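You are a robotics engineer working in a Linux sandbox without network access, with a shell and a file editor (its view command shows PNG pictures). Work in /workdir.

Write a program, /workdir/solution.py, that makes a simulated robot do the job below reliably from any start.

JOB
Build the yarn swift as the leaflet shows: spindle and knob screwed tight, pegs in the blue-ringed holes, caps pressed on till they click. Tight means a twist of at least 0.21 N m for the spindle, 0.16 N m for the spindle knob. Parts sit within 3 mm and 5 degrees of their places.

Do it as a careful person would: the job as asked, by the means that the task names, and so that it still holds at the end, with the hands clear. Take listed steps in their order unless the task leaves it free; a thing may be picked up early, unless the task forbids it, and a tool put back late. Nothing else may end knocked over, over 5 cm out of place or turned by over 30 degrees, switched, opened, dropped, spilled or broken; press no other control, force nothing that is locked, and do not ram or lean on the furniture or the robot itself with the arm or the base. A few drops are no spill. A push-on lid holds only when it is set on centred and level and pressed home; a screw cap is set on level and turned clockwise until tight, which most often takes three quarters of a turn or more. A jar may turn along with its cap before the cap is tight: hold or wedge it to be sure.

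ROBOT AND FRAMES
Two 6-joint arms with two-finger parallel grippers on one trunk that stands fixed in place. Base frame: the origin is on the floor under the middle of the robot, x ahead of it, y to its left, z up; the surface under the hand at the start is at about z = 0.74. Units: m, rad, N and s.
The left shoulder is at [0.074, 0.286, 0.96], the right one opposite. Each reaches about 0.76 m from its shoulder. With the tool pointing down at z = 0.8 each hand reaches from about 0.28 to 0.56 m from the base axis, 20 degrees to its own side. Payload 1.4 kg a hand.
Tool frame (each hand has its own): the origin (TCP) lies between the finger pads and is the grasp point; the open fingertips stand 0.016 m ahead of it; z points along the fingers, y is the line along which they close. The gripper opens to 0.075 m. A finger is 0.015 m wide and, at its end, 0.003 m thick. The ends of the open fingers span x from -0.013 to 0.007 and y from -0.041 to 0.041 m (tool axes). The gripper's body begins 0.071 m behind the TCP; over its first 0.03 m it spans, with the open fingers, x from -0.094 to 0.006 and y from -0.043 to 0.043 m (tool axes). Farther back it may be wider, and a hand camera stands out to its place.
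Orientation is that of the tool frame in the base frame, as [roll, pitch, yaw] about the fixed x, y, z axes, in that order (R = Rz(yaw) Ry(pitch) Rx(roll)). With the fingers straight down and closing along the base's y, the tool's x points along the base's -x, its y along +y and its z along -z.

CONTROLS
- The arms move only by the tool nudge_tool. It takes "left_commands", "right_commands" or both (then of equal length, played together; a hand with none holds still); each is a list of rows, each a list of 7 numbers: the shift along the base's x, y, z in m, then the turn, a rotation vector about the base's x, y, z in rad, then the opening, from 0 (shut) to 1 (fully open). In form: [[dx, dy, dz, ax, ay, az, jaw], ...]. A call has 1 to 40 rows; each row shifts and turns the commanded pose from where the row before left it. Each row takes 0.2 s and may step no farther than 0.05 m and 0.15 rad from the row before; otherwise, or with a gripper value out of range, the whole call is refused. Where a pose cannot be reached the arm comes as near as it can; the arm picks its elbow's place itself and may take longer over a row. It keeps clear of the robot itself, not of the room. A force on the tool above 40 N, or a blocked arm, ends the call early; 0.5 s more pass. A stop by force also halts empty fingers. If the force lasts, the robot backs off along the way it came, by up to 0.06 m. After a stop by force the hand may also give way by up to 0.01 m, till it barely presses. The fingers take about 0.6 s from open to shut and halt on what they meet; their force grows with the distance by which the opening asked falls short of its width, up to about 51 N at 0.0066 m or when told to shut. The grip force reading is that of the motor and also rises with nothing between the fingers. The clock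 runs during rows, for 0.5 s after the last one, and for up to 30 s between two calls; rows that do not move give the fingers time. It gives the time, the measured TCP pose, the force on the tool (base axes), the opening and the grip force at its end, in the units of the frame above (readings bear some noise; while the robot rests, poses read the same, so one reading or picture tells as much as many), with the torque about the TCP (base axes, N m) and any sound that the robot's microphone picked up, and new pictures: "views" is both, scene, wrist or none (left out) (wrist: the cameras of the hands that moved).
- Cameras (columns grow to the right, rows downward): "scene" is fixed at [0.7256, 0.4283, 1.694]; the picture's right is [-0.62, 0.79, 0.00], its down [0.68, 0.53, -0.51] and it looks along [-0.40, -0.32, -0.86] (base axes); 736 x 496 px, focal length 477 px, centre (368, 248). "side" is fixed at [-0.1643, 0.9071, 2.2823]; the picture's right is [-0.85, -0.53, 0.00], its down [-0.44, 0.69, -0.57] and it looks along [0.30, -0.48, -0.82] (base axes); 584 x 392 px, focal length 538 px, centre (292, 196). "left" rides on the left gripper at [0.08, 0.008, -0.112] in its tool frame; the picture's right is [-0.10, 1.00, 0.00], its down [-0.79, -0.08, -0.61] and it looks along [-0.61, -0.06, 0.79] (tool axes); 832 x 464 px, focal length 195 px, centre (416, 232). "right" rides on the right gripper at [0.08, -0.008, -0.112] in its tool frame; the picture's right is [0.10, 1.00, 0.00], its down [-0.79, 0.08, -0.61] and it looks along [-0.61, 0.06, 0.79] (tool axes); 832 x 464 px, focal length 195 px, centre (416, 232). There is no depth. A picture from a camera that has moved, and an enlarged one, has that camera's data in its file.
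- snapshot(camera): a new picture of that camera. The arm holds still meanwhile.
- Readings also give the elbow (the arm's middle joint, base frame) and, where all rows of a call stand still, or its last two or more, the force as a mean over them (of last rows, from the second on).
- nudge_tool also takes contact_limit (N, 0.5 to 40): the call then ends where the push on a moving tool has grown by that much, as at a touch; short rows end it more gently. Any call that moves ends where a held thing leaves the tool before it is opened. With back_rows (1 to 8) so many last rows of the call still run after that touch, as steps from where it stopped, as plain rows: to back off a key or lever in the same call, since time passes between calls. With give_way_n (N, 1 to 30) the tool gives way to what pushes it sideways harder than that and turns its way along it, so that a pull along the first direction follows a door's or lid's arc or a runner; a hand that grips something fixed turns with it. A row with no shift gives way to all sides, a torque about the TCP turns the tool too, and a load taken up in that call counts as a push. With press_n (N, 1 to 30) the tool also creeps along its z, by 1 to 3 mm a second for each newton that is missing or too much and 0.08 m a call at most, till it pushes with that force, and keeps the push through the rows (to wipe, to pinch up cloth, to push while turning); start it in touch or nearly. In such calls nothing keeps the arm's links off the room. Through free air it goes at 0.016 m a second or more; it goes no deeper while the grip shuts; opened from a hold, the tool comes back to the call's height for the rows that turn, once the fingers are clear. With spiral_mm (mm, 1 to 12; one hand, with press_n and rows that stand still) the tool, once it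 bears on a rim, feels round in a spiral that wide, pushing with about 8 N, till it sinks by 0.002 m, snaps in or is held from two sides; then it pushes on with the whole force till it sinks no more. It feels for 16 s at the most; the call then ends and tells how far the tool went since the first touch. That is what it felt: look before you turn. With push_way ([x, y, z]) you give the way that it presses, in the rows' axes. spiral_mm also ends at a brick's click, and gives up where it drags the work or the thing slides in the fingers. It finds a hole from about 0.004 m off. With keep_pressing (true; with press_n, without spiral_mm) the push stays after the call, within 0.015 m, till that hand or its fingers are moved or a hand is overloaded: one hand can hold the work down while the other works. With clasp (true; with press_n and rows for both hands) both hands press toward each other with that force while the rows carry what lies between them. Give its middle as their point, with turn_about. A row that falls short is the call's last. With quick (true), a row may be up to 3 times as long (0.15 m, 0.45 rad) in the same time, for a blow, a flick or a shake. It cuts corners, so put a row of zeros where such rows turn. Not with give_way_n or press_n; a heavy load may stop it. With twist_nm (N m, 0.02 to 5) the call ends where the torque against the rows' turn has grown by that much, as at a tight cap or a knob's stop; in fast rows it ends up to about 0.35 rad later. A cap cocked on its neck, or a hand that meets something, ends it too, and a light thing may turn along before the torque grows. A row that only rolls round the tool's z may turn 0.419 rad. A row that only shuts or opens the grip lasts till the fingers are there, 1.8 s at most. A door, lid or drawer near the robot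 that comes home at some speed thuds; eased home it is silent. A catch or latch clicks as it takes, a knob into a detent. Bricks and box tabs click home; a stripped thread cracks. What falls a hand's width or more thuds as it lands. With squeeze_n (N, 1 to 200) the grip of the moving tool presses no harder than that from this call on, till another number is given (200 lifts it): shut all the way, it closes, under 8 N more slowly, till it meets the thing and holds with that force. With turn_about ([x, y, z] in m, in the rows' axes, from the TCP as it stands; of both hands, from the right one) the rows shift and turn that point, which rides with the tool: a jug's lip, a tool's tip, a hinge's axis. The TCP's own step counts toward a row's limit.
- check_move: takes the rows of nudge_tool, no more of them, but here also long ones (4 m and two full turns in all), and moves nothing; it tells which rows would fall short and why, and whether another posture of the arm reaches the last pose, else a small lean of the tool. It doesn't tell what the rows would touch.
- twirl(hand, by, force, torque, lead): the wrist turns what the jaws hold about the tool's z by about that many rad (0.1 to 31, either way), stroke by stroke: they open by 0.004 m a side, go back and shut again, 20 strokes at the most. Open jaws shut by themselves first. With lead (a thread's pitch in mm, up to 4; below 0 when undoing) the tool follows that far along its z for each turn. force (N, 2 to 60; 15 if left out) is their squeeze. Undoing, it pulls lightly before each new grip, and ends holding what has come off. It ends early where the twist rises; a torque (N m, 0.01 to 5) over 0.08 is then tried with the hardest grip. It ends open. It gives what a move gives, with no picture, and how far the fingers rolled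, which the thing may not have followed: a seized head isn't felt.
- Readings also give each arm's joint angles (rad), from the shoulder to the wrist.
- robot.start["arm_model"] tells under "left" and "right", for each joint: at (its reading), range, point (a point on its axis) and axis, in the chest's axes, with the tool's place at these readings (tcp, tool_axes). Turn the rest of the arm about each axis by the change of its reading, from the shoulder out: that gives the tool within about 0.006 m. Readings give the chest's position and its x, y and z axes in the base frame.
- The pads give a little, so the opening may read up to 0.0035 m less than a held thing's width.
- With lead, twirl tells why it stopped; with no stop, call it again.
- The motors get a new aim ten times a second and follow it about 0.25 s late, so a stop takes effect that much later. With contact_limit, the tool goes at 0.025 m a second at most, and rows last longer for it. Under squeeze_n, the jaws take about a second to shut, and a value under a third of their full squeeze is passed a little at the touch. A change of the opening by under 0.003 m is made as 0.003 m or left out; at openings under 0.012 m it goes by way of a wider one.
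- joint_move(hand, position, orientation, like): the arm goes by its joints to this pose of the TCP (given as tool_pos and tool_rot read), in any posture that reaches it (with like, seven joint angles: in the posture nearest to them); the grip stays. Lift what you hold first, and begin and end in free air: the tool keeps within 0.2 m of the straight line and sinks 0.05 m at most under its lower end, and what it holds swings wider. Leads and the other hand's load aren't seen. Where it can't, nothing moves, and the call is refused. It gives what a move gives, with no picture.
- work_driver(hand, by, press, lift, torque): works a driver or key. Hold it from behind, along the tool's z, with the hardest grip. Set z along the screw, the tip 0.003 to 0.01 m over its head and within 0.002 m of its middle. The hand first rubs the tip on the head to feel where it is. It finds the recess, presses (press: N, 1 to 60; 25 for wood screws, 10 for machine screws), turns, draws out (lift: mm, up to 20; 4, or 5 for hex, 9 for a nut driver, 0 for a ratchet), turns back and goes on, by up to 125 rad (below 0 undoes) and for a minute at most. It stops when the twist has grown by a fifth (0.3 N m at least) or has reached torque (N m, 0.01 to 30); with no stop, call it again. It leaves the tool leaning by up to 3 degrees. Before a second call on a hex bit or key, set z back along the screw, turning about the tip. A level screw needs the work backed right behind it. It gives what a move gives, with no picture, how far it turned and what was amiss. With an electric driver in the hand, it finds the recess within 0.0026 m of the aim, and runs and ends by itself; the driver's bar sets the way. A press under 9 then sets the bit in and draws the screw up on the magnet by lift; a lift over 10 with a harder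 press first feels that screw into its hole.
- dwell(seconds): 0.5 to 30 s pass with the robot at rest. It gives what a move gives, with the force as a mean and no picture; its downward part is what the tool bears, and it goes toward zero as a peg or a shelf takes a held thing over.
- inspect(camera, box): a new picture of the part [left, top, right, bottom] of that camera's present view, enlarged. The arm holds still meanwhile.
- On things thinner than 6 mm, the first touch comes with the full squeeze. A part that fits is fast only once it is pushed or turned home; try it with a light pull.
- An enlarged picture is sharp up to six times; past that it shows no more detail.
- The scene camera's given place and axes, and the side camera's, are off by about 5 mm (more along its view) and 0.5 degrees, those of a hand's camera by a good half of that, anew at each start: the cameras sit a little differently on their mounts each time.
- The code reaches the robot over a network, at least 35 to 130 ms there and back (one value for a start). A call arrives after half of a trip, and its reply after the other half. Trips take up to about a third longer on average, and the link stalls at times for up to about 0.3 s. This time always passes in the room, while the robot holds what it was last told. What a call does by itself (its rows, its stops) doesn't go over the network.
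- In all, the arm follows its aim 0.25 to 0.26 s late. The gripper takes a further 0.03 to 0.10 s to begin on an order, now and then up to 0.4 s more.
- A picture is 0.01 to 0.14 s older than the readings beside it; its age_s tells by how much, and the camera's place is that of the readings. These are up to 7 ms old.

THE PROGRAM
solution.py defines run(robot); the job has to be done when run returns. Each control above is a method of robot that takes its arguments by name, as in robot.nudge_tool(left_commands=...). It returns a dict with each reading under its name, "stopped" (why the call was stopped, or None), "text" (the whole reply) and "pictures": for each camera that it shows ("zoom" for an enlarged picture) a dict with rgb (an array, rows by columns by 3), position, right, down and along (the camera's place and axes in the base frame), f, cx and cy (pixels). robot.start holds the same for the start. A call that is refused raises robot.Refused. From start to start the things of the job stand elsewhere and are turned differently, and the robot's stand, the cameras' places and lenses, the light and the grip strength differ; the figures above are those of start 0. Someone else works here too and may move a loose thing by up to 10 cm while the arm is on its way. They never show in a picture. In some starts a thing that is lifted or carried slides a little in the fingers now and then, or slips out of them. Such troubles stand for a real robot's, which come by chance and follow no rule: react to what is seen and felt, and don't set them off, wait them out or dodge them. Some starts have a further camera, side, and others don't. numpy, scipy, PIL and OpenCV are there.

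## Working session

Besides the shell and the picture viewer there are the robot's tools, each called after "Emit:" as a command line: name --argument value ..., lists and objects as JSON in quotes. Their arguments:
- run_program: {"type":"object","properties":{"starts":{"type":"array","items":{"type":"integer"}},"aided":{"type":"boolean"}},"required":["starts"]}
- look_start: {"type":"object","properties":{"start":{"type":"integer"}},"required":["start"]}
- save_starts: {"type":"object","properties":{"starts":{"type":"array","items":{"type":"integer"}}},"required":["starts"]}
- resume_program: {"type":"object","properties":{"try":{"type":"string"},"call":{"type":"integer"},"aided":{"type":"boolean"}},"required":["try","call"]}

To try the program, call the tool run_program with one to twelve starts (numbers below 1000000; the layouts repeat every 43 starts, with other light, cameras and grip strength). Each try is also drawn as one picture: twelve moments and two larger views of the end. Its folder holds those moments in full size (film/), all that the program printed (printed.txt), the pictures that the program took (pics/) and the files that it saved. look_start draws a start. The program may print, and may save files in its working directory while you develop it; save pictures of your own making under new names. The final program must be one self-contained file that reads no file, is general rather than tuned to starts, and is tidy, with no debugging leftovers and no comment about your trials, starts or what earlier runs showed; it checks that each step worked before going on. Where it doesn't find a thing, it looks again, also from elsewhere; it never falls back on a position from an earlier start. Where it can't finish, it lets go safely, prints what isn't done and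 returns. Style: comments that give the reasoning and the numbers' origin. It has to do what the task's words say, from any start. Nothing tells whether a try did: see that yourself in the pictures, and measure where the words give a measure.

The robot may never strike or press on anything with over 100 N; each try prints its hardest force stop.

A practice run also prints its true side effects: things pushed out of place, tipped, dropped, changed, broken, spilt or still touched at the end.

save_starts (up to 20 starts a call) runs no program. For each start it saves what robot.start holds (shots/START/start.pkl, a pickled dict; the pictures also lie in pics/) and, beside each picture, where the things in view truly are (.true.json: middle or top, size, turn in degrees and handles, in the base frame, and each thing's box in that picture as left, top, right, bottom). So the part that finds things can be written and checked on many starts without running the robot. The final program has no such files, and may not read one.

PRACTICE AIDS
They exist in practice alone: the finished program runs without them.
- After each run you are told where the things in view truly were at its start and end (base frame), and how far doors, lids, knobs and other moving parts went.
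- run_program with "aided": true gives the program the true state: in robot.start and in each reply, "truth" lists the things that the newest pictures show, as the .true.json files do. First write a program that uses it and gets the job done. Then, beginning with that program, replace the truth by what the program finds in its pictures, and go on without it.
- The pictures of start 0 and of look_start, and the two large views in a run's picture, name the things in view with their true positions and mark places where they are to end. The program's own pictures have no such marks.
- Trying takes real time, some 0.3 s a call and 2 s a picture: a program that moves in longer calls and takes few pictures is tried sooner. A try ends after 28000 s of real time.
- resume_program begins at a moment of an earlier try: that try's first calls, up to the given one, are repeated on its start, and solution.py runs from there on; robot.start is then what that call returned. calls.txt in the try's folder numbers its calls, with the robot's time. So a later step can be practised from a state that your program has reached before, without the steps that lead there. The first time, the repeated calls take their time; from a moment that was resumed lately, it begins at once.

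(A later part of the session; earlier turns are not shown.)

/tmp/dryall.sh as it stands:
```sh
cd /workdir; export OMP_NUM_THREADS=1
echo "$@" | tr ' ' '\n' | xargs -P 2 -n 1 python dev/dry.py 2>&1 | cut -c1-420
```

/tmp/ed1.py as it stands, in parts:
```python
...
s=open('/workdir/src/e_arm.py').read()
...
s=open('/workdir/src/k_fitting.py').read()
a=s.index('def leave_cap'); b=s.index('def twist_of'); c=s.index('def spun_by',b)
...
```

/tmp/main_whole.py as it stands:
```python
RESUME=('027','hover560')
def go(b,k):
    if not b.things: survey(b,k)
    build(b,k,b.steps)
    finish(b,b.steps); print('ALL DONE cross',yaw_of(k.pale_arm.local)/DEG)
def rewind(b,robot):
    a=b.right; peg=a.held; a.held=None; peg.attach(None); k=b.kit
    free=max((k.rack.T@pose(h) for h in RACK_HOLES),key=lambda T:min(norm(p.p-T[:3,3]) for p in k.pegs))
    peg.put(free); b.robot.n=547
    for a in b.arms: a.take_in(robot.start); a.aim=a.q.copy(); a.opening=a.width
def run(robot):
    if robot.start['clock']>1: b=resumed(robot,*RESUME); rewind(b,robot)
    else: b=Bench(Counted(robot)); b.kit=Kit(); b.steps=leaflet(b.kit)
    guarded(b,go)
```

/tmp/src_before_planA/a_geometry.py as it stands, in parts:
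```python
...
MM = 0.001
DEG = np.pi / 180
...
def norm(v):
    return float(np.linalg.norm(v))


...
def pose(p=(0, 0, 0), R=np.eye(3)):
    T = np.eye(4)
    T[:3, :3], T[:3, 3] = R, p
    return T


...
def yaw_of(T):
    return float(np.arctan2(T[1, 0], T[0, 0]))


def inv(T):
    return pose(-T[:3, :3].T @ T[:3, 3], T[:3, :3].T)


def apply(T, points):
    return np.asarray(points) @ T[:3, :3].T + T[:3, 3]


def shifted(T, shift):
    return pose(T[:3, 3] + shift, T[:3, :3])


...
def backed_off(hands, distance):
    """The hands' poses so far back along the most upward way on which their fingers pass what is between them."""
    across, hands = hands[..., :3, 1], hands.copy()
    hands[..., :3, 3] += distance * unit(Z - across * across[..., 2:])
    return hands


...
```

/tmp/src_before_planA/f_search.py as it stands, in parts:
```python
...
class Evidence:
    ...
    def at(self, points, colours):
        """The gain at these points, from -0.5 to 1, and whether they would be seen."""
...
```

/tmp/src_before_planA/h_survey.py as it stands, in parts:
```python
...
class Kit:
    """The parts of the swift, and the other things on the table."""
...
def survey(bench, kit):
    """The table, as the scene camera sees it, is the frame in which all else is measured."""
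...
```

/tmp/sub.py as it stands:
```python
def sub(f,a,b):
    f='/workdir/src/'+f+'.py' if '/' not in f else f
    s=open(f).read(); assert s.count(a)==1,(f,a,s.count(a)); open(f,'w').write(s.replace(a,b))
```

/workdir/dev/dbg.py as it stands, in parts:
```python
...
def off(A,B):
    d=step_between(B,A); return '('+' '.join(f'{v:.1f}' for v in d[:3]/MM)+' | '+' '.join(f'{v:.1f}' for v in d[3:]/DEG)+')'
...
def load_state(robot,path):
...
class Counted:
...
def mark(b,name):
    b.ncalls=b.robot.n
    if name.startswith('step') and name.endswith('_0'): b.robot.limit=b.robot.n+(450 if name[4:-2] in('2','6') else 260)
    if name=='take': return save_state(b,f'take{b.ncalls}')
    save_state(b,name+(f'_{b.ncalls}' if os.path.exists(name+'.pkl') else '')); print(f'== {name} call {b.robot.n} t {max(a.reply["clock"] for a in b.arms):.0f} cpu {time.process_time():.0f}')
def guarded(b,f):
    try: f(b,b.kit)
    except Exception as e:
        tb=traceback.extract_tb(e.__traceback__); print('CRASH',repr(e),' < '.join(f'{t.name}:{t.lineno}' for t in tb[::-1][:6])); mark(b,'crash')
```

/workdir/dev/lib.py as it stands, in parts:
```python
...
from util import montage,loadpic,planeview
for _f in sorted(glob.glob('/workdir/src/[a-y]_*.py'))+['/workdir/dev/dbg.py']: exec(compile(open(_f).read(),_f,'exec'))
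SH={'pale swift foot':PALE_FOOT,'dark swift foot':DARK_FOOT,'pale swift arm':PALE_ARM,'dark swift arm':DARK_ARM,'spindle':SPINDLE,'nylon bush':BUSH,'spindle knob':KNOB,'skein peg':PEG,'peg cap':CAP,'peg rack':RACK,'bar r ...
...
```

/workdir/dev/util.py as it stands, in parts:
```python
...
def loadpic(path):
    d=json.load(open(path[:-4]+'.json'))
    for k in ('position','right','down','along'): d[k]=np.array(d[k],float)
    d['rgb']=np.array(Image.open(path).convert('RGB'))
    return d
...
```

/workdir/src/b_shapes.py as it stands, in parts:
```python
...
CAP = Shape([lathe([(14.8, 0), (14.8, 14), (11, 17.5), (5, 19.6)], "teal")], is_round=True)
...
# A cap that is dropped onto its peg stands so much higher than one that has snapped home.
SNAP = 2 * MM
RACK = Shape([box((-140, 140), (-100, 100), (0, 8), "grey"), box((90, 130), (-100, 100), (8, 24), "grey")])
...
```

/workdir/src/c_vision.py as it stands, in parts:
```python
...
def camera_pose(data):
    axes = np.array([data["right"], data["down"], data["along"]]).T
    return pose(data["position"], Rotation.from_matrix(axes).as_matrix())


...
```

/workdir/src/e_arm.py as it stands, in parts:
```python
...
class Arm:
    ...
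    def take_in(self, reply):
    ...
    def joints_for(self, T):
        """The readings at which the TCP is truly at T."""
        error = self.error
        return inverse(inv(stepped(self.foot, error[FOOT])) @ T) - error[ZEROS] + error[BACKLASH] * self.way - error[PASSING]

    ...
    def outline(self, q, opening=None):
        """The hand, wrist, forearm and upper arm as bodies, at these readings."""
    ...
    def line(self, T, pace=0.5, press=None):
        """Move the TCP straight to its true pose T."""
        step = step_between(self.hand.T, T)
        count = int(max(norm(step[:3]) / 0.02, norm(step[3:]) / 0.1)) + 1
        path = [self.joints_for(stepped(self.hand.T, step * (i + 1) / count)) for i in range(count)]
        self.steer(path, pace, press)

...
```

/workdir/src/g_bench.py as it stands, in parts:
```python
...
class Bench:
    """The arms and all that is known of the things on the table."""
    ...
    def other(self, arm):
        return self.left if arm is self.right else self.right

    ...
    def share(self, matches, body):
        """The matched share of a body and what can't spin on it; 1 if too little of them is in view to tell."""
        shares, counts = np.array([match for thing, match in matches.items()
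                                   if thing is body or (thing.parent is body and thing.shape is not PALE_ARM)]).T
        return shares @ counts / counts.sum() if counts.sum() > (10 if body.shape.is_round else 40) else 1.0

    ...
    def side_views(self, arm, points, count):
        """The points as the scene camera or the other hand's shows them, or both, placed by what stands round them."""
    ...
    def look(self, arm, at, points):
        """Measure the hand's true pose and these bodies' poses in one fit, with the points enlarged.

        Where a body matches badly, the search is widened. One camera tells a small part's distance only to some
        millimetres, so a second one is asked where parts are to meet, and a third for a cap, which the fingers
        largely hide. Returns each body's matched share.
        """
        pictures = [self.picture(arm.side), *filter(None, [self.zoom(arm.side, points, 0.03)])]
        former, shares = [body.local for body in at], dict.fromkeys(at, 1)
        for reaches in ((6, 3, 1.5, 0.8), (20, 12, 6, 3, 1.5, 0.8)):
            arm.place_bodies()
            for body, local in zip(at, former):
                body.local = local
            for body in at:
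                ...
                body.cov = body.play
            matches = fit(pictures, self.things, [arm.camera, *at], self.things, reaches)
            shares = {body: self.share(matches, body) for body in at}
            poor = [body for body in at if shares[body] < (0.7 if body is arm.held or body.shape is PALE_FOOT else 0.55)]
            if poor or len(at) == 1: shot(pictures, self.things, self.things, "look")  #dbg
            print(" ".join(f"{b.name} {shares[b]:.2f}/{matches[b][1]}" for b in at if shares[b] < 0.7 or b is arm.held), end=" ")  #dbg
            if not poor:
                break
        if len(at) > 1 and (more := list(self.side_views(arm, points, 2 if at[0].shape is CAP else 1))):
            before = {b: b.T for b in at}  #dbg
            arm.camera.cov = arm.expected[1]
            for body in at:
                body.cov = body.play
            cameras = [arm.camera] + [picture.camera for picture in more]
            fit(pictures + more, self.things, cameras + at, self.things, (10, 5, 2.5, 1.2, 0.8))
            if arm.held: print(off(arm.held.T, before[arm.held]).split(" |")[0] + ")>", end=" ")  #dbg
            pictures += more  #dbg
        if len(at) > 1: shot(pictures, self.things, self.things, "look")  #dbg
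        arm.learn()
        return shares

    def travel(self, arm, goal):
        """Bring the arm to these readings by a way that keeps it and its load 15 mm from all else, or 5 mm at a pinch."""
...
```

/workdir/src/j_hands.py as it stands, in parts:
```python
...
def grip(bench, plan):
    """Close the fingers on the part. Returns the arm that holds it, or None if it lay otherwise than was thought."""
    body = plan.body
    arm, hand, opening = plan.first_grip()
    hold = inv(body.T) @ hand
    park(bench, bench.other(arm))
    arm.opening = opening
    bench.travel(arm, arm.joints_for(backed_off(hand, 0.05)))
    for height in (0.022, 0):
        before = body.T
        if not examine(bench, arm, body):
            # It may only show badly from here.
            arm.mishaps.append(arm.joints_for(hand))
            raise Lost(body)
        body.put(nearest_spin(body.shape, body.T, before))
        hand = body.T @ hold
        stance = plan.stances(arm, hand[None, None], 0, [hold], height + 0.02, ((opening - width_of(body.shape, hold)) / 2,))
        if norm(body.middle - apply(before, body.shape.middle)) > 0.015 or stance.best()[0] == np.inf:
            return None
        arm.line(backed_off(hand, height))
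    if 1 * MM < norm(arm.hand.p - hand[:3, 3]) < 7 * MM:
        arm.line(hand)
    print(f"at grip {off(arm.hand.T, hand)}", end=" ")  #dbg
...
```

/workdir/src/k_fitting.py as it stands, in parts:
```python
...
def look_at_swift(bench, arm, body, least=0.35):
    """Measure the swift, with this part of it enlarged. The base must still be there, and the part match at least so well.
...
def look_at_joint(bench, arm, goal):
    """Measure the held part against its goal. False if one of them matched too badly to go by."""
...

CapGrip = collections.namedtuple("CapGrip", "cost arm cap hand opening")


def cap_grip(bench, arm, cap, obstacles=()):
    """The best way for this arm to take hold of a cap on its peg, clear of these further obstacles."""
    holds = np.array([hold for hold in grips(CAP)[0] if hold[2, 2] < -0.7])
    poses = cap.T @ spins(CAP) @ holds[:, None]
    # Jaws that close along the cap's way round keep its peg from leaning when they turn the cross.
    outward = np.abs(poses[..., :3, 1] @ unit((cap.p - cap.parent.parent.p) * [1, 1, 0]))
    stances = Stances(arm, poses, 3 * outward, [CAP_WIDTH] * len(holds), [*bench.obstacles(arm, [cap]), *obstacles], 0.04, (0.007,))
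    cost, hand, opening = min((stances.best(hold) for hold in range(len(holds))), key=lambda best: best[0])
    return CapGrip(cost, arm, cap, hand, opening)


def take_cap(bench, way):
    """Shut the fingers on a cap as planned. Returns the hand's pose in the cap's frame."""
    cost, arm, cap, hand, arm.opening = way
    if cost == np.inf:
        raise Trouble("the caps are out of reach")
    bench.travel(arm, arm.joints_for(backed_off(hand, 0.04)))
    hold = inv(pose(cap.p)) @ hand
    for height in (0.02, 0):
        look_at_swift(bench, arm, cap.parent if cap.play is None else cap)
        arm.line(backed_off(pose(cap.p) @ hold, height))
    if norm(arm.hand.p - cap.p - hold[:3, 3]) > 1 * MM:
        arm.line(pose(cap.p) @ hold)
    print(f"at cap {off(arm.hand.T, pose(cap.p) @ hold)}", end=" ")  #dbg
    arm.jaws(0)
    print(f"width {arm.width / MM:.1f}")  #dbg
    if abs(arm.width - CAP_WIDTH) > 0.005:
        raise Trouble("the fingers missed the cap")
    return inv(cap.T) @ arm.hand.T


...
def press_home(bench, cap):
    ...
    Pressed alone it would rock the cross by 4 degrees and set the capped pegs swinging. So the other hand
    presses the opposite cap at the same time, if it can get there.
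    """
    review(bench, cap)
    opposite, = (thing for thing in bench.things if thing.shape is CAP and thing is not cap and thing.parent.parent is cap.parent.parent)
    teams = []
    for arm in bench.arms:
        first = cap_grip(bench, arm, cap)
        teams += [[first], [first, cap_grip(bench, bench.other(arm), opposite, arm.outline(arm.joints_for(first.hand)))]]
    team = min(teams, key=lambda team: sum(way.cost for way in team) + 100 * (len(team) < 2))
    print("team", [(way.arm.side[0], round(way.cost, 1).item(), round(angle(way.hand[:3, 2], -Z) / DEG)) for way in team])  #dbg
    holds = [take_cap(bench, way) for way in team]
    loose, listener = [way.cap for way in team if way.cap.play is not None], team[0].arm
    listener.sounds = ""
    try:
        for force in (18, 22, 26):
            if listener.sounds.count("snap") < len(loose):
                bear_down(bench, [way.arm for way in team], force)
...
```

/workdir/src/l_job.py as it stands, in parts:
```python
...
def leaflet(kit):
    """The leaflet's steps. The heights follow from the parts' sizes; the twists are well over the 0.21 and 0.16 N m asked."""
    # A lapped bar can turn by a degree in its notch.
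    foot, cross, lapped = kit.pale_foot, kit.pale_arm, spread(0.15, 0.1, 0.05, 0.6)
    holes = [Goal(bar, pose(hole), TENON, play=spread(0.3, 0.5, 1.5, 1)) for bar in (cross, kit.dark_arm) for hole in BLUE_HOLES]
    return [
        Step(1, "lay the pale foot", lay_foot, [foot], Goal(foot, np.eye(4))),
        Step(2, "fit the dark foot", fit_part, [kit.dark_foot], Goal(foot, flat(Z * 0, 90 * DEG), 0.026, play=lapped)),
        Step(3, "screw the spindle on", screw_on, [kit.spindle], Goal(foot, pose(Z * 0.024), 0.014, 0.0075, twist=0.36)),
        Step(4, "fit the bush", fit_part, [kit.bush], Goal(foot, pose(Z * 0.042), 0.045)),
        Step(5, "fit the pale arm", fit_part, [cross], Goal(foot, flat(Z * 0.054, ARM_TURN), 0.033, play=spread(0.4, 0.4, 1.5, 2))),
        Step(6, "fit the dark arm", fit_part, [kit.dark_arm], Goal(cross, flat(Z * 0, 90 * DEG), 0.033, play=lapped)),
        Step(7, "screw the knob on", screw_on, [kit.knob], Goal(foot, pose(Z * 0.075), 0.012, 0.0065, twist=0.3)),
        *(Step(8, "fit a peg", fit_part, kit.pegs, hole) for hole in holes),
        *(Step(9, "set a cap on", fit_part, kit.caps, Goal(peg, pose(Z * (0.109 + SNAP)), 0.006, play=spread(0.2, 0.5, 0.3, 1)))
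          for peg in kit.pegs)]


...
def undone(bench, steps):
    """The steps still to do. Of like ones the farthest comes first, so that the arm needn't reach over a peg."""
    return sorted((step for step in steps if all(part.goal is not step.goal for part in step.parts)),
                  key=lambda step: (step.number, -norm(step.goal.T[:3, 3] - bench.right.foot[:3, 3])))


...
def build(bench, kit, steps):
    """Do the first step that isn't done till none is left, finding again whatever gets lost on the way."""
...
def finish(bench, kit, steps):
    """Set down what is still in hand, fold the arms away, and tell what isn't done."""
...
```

View /tmp/o.png

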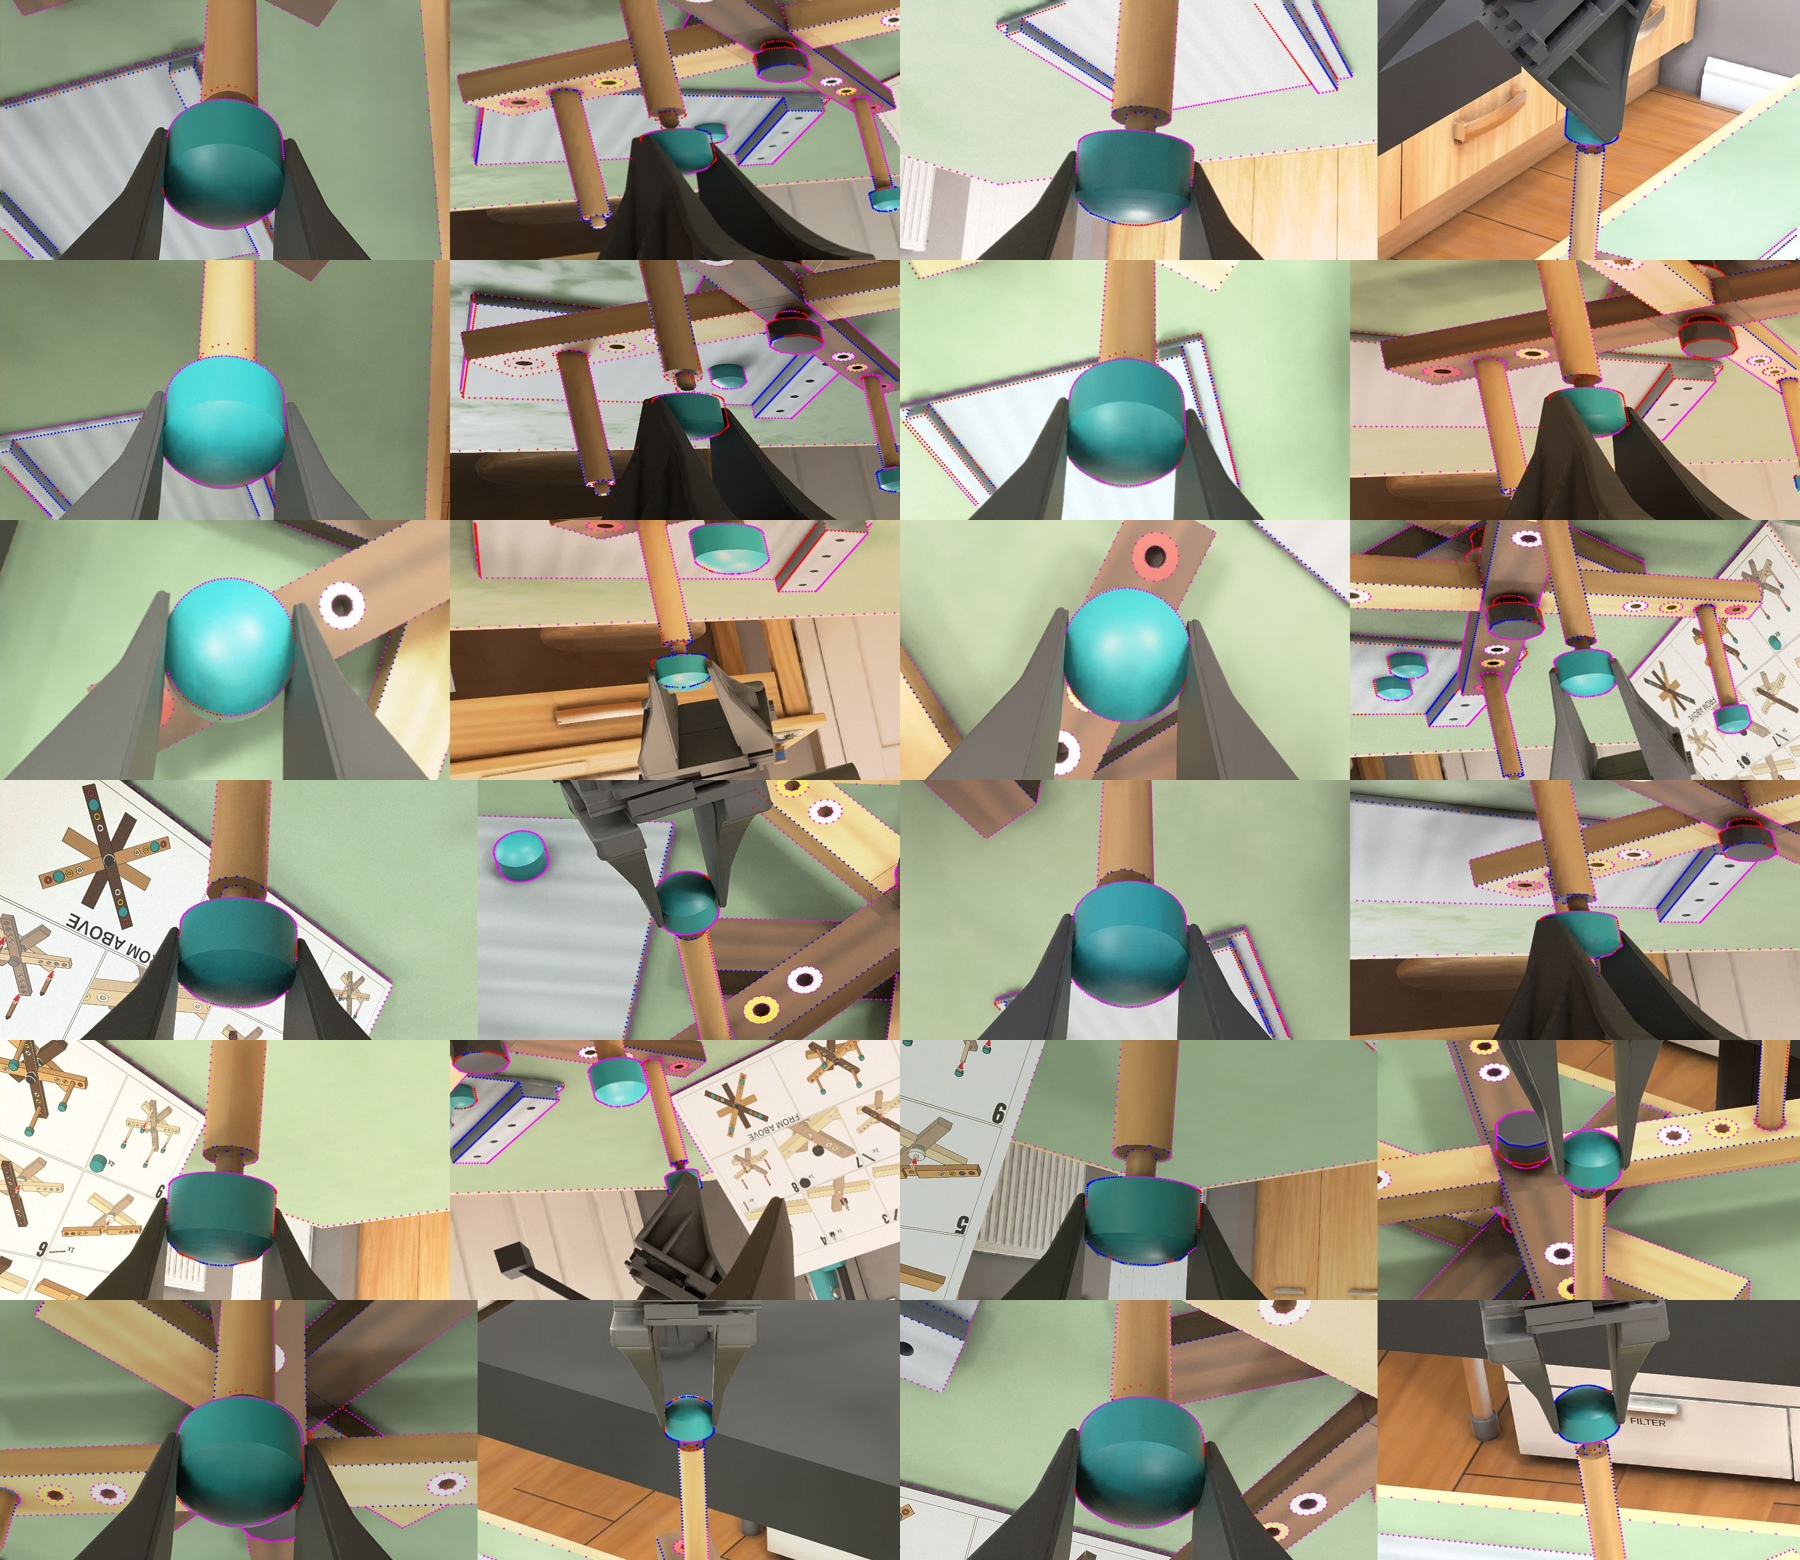

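```bash
cd /workdir; cat > /tmp/ed4.py <<'E'
exec(open('/tmp/sub.py').read())
sub('b_shapes','SNAP = 2 * MM','SNAP = 1 * MM')
sub('l_job','pose(Z * (0.109 + SNAP)), 0.006,','pose(Z * (0.109 + SNAP)), 0.007,')
E
python3 /tmp/ed4.py; cd dev; cat > seq.py <<'E'
exec(open('/workdir/dev/lib.py').read())
import io,contextlib,re
class Seq:
    def __init__(s,d,call):
        files=[f for f in sorted(glob.glob(d+'/pics/*.png'),key=lambda f:int(os.path.basename(f).split('_')[0])) if not os.path.basename(f).startswith('000')]
        calls=[int(l.split()[0]) for l in open(d+'/calls.txt') if l.split()[-1] in('snapshot','inspect')][-len(files):]
        s.files=[f for c,f in zip(calls,files) if c>call]; s.n=0
    def skip(s,arm):
        while not(arm.side in s.files[0] and 'zoom' in s.files[1]): s.files.pop(0)
        T=camera_pose(loadpic(s.files[0]))@inv(arm.mount); side=arm.side
        arm.take_in({side+'_tool_pos':T[:3,3],side+'_tool_rot':Rotation.from_matrix(T[:3,:3]).as_euler('xyz'),side+'_grip_width':arm.width,'text':''})
    def snapshot(s,camera): return {'pictures':{camera:loadpic(s.files.pop(0))}}
    def inspect(s,camera,box): return {'pictures':{'zoom':loadpic(s.files.pop(0))}}
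G=globals(); G['shot']=lambda *a:None
fit0=fit
d='/workdir/runs/040_start9'
for name,count in (('hover766',4),('hover829',2),('hover883',3),('hover966',2)):
  for R in ((10,5,2.5,1.2,.8),(16,8,4,2,1,.8),(20,12,6,3,1.5,.8)):
    G['fit']=lambda p,f,fr,bo,re_:fit0(p,f,fr,bo,R if re_==(10,5,2.5,1.2,.8) else re_)
    b=load_state(None,f'{d}/{name}.pkl'); b.robot=Seq(d,b.ncalls); a=b.right; goal=undone(b,b.steps)[0].goal; o=''
    for i in range(count):
        b.robot.skip(a); out=io.StringIO()
        with contextlib.redirect_stdout(out): look_at_joint(b,a,goal)
        o+=f" | pad {apply(inv(a.hand.T),apply(a.held.T,Z*.01))/MM} rel {(a.held.p-goal.T[:3,3])/MM}"
    print(name,R[0],o,flush=True)
E
OMP_NUM_THREADS=1 python3 seq.py
```

```text
hover766 10  | pad [-1.75  0.37 11.26] rel [ 0.53  0.8  21.11] | pad [ 1.92 -0.3   4.62] rel [-6.03 -8.3   9.17] | pad [ 2.15 -0.7   3.74] rel [-3.43 -5.63 11.45] | pad [ 1.96 -0.56  4.52] rel [ 0.99 -0.82 10.35]
hover766 16  | pad [ 1.87 -0.45  4.49] rel [-4.99 -5.78 23.95] | pad [ 1.92 -0.29  4.7 ] rel [-6.06 -8.38  9.14] | pad [ 2.14 -0.73  3.66] rel [-3.4  -5.64 11.48] | pad [ 1.97 -0.61  4.43] rel [ 1.02 -0.85 10.36]
hover766 20  | pad [ 1.91 -0.43  4.43] rel [-5.01 -5.77 23.94] | pad [ 1.94 -0.28  4.71] rel [-6.07 -8.38  9.12] | pad [ 2.15 -0.66  3.78] rel [-3.46 -5.62 11.41] | pad [ 1.98 -0.57  4.47] rel [ 0.98 -0.83 10.35]
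hover829 10  | pad [-0.7  -0.32  7.35] rel [-1.9  -2.62 21.9 ] | pad [-0.53 -0.23  7.45] rel [ 0.62 -0.66  7.21]
hover829 16  | pad [-0.73 -0.33  7.38] rel [-1.88 -2.63 21.91] | pad [-0.54 -0.21  7.51] rel [ 0.61 -0.65  7.22]
hover829 20  | pad [-0.7  -0.32  7.36] rel [-1.9  -2.62 21.88] | pad [-0.56 -0.21  7.5 ] rel [ 0.63 -0.63  7.19]
hover883 10  | pad [-0.19 -0.11  8.63] rel [-0.48  1.33 19.55] | pad [-0.01 -0.03  8.78] rel [-0.34  2.6   9.79] | pad [-0.02 -0.    8.79] rel [-0.18 -0.69 12.27]
hover883 16  | pad [-0.17 -0.12  8.59] rel [-0.5   1.26 19.5 ] | pad [-0.01 -0.03  8.77] rel [-0.32  2.64  9.81] | pad [-0.02 -0.01  8.8 ] rel [-0.16 -0.68 12.28]
hover883 20  | pad [-0.19 -0.11  8.64] rel [-0.46  1.37 19.52] | pad [-0.04 -0.04  8.8 ] rel [-0.32  2.62  9.79] | pad [-0.03 -0.02  8.81] rel [-0.16 -0.69 12.27]
hover966 10  | pad [-0.68 -0.42  9.85] rel [-1.39 -2.6  20.53] | pad [-0.53 -0.21  9.68] rel [-0.92  0.88 11.34]
hover966 16  | pad [-0.68 -0.42  9.86] rel [-1.42 -2.62 20.54] | pad [-0.53 -0.21  9.68] rel [-0.92  0.89 11.32]
hover966 20  | pad [-0.7  -0.42  9.87] rel [-1.38 -2.6  20.53] | pad [-0.55 -0.23  9.69] rel [-0.88  0.89 11.33]
```

```bash
cd /workdir; cat > /tmp/ed5.py <<'E'
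exec(open('/tmp/sub.py').read())
sub('g_bench','''        if len(at) > 1 and (more := list(self.side_views(arm, points, 2 if at[0].shape is CAP else 1))):
''','''        count, reaches = (2, (16, 8, 4, 2, 1, 0.8)) if at[0].shape is CAP else (1, (10, 5, 2.5, 1.2, 0.8))
        if len(at) > 1 and (more := list(self.side_views(arm, points, count))):
''')
sub('g_bench','cameras + at, self.things, (10, 5, 2.5, 1.2, 0.8))','cameras + at, self.things, reaches)')
sub('g_bench','''and a third for a cap, which the fingers
        largely hide. Returns each body's matched share.''','''and a third for a held cap, whose
        shaded sides can make it seem 9 mm too far. Returns each body's matched share.''')
sub('k_fitting','''CapGrip = collections.namedtuple("CapGrip", "cost arm cap hand opening")
''','''# The hand's pose is given from the cap's place, in the base frame's axes.
CapGrip = collections.namedtuple("CapGrip", "cost arm cap hand opening")
''')
sub('k_fitting','return CapGrip(cost, arm, cap, hand, opening)','return CapGrip(cost, arm, cap, shifted(hand, -cap.p), opening)')
sub('k_fitting','''    bench.travel(arm, arm.joints_for(backed_off(hand, 0.04)))
    hold = inv(pose(cap.p)) @ hand
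    for height in (0.02, 0):
        look_at_swift(bench, arm, cap.parent if cap.play is None else cap)
        arm.line(backed_off(pose(cap.p) @ hold, height))
    if norm(arm.hand.p - cap.p - hold[:3, 3]) > 1 * MM:
        arm.line(pose(cap.p) @ hold)
    print(f"at cap {off(arm.hand.T, pose(cap.p) @ hold)}", end=" ")  #dbg
''','''    arm.opening = opening
    bench.travel(arm, arm.joints_for(backed_off(shifted(hand, cap.p), 0.04)))
    for height in (0.02, 0):
        look_at_swift(bench, arm, cap.parent if cap.play is None else cap)
        arm.line(backed_off(shifted(hand, cap.p), height))
    if norm(arm.hand.p - cap.p - hand[:3, 3]) > 1 * MM:
        arm.line(shifted(hand, cap.p))
    print(f"at cap {off(arm.hand.T, shifted(hand, cap.p))}", end=" ")  #dbg
''')
sub('k_fitting','cost, arm, cap, hand, arm.opening = way','cost, arm, cap, hand, opening = way')
sub('k_fitting','''        teams += [[first], [first, cap_grip(bench, bench.other(arm), opposite, arm.outline(arm.joints_for(first.hand)))]]
''','''        in_the_way = arm.outline(arm.joints_for(shifted(first.hand, cap.p)))
        teams += [[first], [first, cap_grip(bench, bench.other(arm), opposite, in_the_way)]]
''')
sub('/workdir/dev/dbg.py',"(450 if name[4:-2] in('2','6') else 260)","(500 if name[4:-2] in('2','6') else 340)")
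E
python3 /tmp/ed5.py; cat > dev/main.py <<'E'
def go(b,k):
    survey(b,k)
    build(b,k,b.steps)
    finish(b,k,b.steps); print('ALL DONE cross',yaw_of(k.pale_arm.local)/DEG)
def run(robot):
    b=Bench(Counted(robot)); b.kit=Kit(); b.steps=leaflet(b.kit); print('casts',b.casts)
    guarded(b,go)
E
cp dev/main.py /tmp/main_whole.py; python3 - <<'E'
import re,glob
for d in sorted(glob.glob('/workdir/runs/03[59]_start*')):
    t=open(d+'/printed.txt').read(); m=re.findall(r'== step(\d+)_0 call (\d+)',t)
    print(d[-11:],[int(b[1])-int(a[1]) for a,b in zip(m,m[1:])], 'lost',re.findall(r'LOST (.*)',t)[:5],re.findall(r'anew: (.*)',t)[:3])
E
sh /tmp/dryall.sh 0 1 3 4 5 6 8 9 10 11 12 14
```

```text
035_start10 [7, 38, 169, 39, 36, 45, 178, 35, 40, 35, 36, 39, 35, 46, 64] lost ['pale foot'] []
035_start11 [21, 54, 187, 37, 43, 37, 177, 37, 37, 73, 33, 41, 37, 60, 38] lost [] []
035_start14 [21, 67, 180, 39, 38, 37, 187, 51, 38, 36, 40, 37, 37, 205, 34] lost [] []
035_start19 [21, 95, 185, 38, 40, 44, 184, 36, 41, 46, 35, 48, 37, 35, 37] lost [] []
/035_start2 [7, 39, 182, 42, 39, 42, 199, 36, 37, 36, 37, 50, 36, 37, 56] lost ['pale foot'] []
/035_start4 [22, 38, 163, 38, 37, 37, 185, 37, 54, 36, 35, 52, 58, 67, 41] lost ['cap'] []
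/035_start5 [21, 37, 204, 38, 39, 39, 181, 37, 37, 36, 33, 37, 50, 37, 36] lost [] []
/035_start9 [21, 36, 197, 39, 52, 35, 175, 65, 36, 35, 37, 38, 55, 37, 45] lost ['peg', 'peg', 'peg', 'peg'] []
039_start20 [21, 36, 167, 39, 39, 38, 176, 50, 36, 36, 35, 48, 50, 64, 51] lost [] []
039_start21 [22, 42, 166, 60, 51, 38, 176, 37, 45, 35, 74, 48, 105, 47, 57] lost [] []
039_start22 [0, 37, 201, 40, 39, 45, 188, 42, 42, 41, 36, 59, 63, 52, 49] lost ['spindle'] ['no grip brings the cap to its place', 'no grip brings the cap to its place']
039_start23 [22, 38, 182, 37, 50, 38, 185, 52, 37, 36, 49, 48, 47, 74] lost ['peg'] ['the right arm met something: it leant on it', 'no free way for the right arm', 'no free way for the right arm']
039_start24 [0, 40, 163, 40, 38, 36, 176, 45, 35, 36, 34, 49, 56, 89, 258] lost ['peg'] []
039_start25 [] lost [] []
039_start26 [22, 54, 184, 37, 61, 36, 180, 36, 38, 36, 34, 49, 57, 49, 49] lost ['peg', 'peg', 'peg'] ['no grip brings the pale arm to its place', 'no grip brings the pale arm to its place', 'no grip brings the peg to its place']
039_start27 [0, 37, 201, 45, 38, 41, 176, 39, 46, 34, 34, 50, 64, 47, 51] lost [] []
0 22s site 0.1 None from [ 0.36 -0.01] spindle 10.7/1; team [('r', 0.4, 15), ('l', 1.1, 30)]; ALL DONE
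1 26s site 5.4 (array([ 0.42, -0.  ]), 53) from  spindle 14.8/2; spindle 9.4/1; team [('r', 1.0, 15), ('l', 0.6, 15)]; ALL DONE
3 23s site 2.5 (array([0.36, 0.02]), 88) from [0 team [('r', 1.3, 30), ('l', 0.4, 15)]; ALL DONE
4 21s site 1.6 (array([ 0.39, -0.04]), 179) from spindle 8.0/1; team [('l', 1.6, 45), ('r', 0.5, 30)]; ALL DONE
5 24s site 5.3 (array([0.39, 0.04]), 49) from [0 spindle 6.9/1; team [('r', 0.6, 15), ('l', 2.3, 45)]; ALL DONE
6 24s site 1.5 (array([ 0.38, -0.01]), 3) from [ spindle 7.1/1; pale arm 8.0/1; team [('l', 0.4, 15), ('r', 1.1, 30)]; ALL DONE
8 27s site 7.4 (array([0.34, 0.06]), 92) from [0 spindle 10.9/2; team [('r', 0.4, 15), ('l', 0.8, 30)]; ALL DONE
9 27s site 1.6 (array([ 0.39, -0.01]), 9) from [ spindle 13.7/2; pale arm 7.0/1; team [('r', 1.1, 45), ('l', 0.4, 15)]; ALL DONE
10 24s site 1.2 (array([ 0.38, -0.01]), 90) from  team [('l', 0.4, 15), ('r', 1.1, 30)]; ALL DONE
11 24s site 4.5 (array([0.4 , 0.04]), 131) from [ team [('l', 0.5, 15), ('r', 2.0, 45)]; ALL DONE
12 25s site 1.2 (array([ 0.38, -0.01]), 90) from  spindle 13.0/2; team [('l', 1.2, 30), ('r', 0.4, 15)]; ALL DONE
14 25s site 1.5 (array([ 0.39, -0.03]), 5) from [ spindle 11.0/1; team [('r', 1.0, 30), ('l', 0.4, 15)]; ALL DONE
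```

```bash
cd /workdir && sh dev/build.sh && rm -rf keep/src_041 && cp -r src keep/src_041 && wc -l solution.py && python3 -c "import ast;ast.parse(open('solution.py').read());print('ok')" && tail -60 solution.py && cat dev/build.sh
```

```text
2412 solution.py
ok
    SHOTS[0]+=1; ims=[draw(p,fitted,bodies) for p in pictures]; H=max(i.shape[0] for i in ims)
    Image.fromarray(np.hstack([np.pad(i,((0,H-i.shape[0]),(0,0),(0,0))) for i in ims])).save(f's{SHOTS[0]:03d}_{tag}.jpg',quality=80)
    print(f'[{SHOTS[0]}]',end=' ')
_SHAPES={k:v for k,v in list(globals().items()) if isinstance(v,Shape)}
_CLASSES={k:v for k,v in list(globals().items()) if isinstance(v,type) and k in('Body','Arm','Bench','Kit','Goal','Solid','Shape','Step')}
_FUNCS={k:globals()[k] for k in('lay_foot','fit_part','screw_on')}; _FUNCS['press_on']=fit_part
def save_state(b,name):
    class P(pickle.Pickler):
        def persistent_id(s,o):
            if isinstance(o,Shape):
                for k,v in _SHAPES.items():
                    if v is o: return k
                return 'none'
            if isinstance(o,type) and o.__name__ in _CLASSES: return o.__name__
            if callable(o) and getattr(o,'__name__','') in _FUNCS: return o.__name__
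            if o is b.robot and o is not None: return 'robot'
            if isinstance(o,Picture) or (isinstance(o,dict) and 'rgb' in o): return 'none'
    with open(name+'.pkl','wb') as f: P(f).dump(b)
def load_state(robot,path):
    class U(pickle.Unpickler):
        def persistent_load(s,k): return robot if k=='robot' else None if k=='none' else {**_SHAPES,**_CLASSES,**_FUNCS}[k]
    b=U(open(path,'rb')).load()
    for a in b.arms: a.hand.shape=hand_shape(round(a.width/MM))
    n=int(path.split('_start')[1].split('/')[0]); d=sorted(glob.glob(f'/workdir/runs/*_start{n}/pics/000_scene.json'))[0][:-10]
    b.frames={c:Picture({**json.load(open(d+c+'.json')),'rgb':np.array(Image.open(d+c+'.png').convert('RGB'))},b.cameras[c],[]) for c in('scene','left','right')}
    b.casts={c:cast_of({**json.load(open(d+c+'.json')),'rgb':np.array(Image.open(d+c+'.png').convert('RGB'))}) for c in('scene','left','right')} if not hasattr(b,'casts') else b.casts
    return b
class Counted:
    def __init__(s,r): s.r=r; s.n=0; s.limit=10**6; s.start=r.start; s.Refused=r.Refused
    def __getattr__(s,k):
        f=getattr(s.r,k)
        def g(**kw):
            s.n+=1
            if s.n>s.limit: raise SystemError('call budget')
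            r=f(**kw)
            extra=[l for l in r['text'].split('\n')[1:] if not l.startswith(('left_','right_','chest ','clock','stops so far')) and 'joints allow' not in l and l.strip()] if k not in('snapshot','inspect') else []
            if r.get('stopped') or extra: print('   !',k,s.n,r.get('stopped'),'|'.join(extra)[:400])
            return r
        return g
import traceback
def here(): return int(os.path.basename(os.getcwd()).split('start')[1])
def resumed(robot,run,name):
    b=load_state(Counted(robot),f'/workdir/runs/{run}_start{here()}/{name}.pkl')
    b.robot.n=getattr(b,'ncalls',0); return b
def mark(b,name):
    b.ncalls=b.robot.n
    if name.startswith('step') and name.endswith('_0'): b.robot.limit=b.robot.n+(500 if name[4:-2] in('2','6') else 340)
    if name=='take': return save_state(b,f'take{b.ncalls}')
    save_state(b,name+(f'_{b.ncalls}' if os.path.exists(name+'.pkl') else '')); print(f'== {name} call {b.robot.n} t {max(a.reply["clock"] for a in b.arms):.0f} cpu {time.process_time():.0f}')
def guarded(b,f):
    try: f(b,b.kit)
    except Exception as e:
        tb=traceback.extract_tb(e.__traceback__); print('CRASH',repr(e),' < '.join(f'{t.name}:{t.lineno}' for t in tb[::-1][:6])); mark(b,'crash')
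def go(b,k):
    survey(b,k)
    build(b,k,b.steps)
    finish(b,k,b.steps); print('ALL DONE cross',yaw_of(k.pale_arm.local)/DEG)
def run(robot):
    b=Bench(Counted(robot)); b.kit=Kit(); b.steps=leaflet(b.kit); print('casts',b.casts)
    guarded(b,go)
#!/bin/sh
# dev/build.sh [final]: concatenates src into solution.py; the development build keeps the #dbg lines and ends with dev/main.py
cd /workdir
if [ "$1" = final ]; then cat src/[a-z]_*.py | grep -v '#dbg$' > solution.py
else (cat src/[a-y]_*.py; cat dev/dbg.py; cat dev/main.py) > solution.py; fi
```

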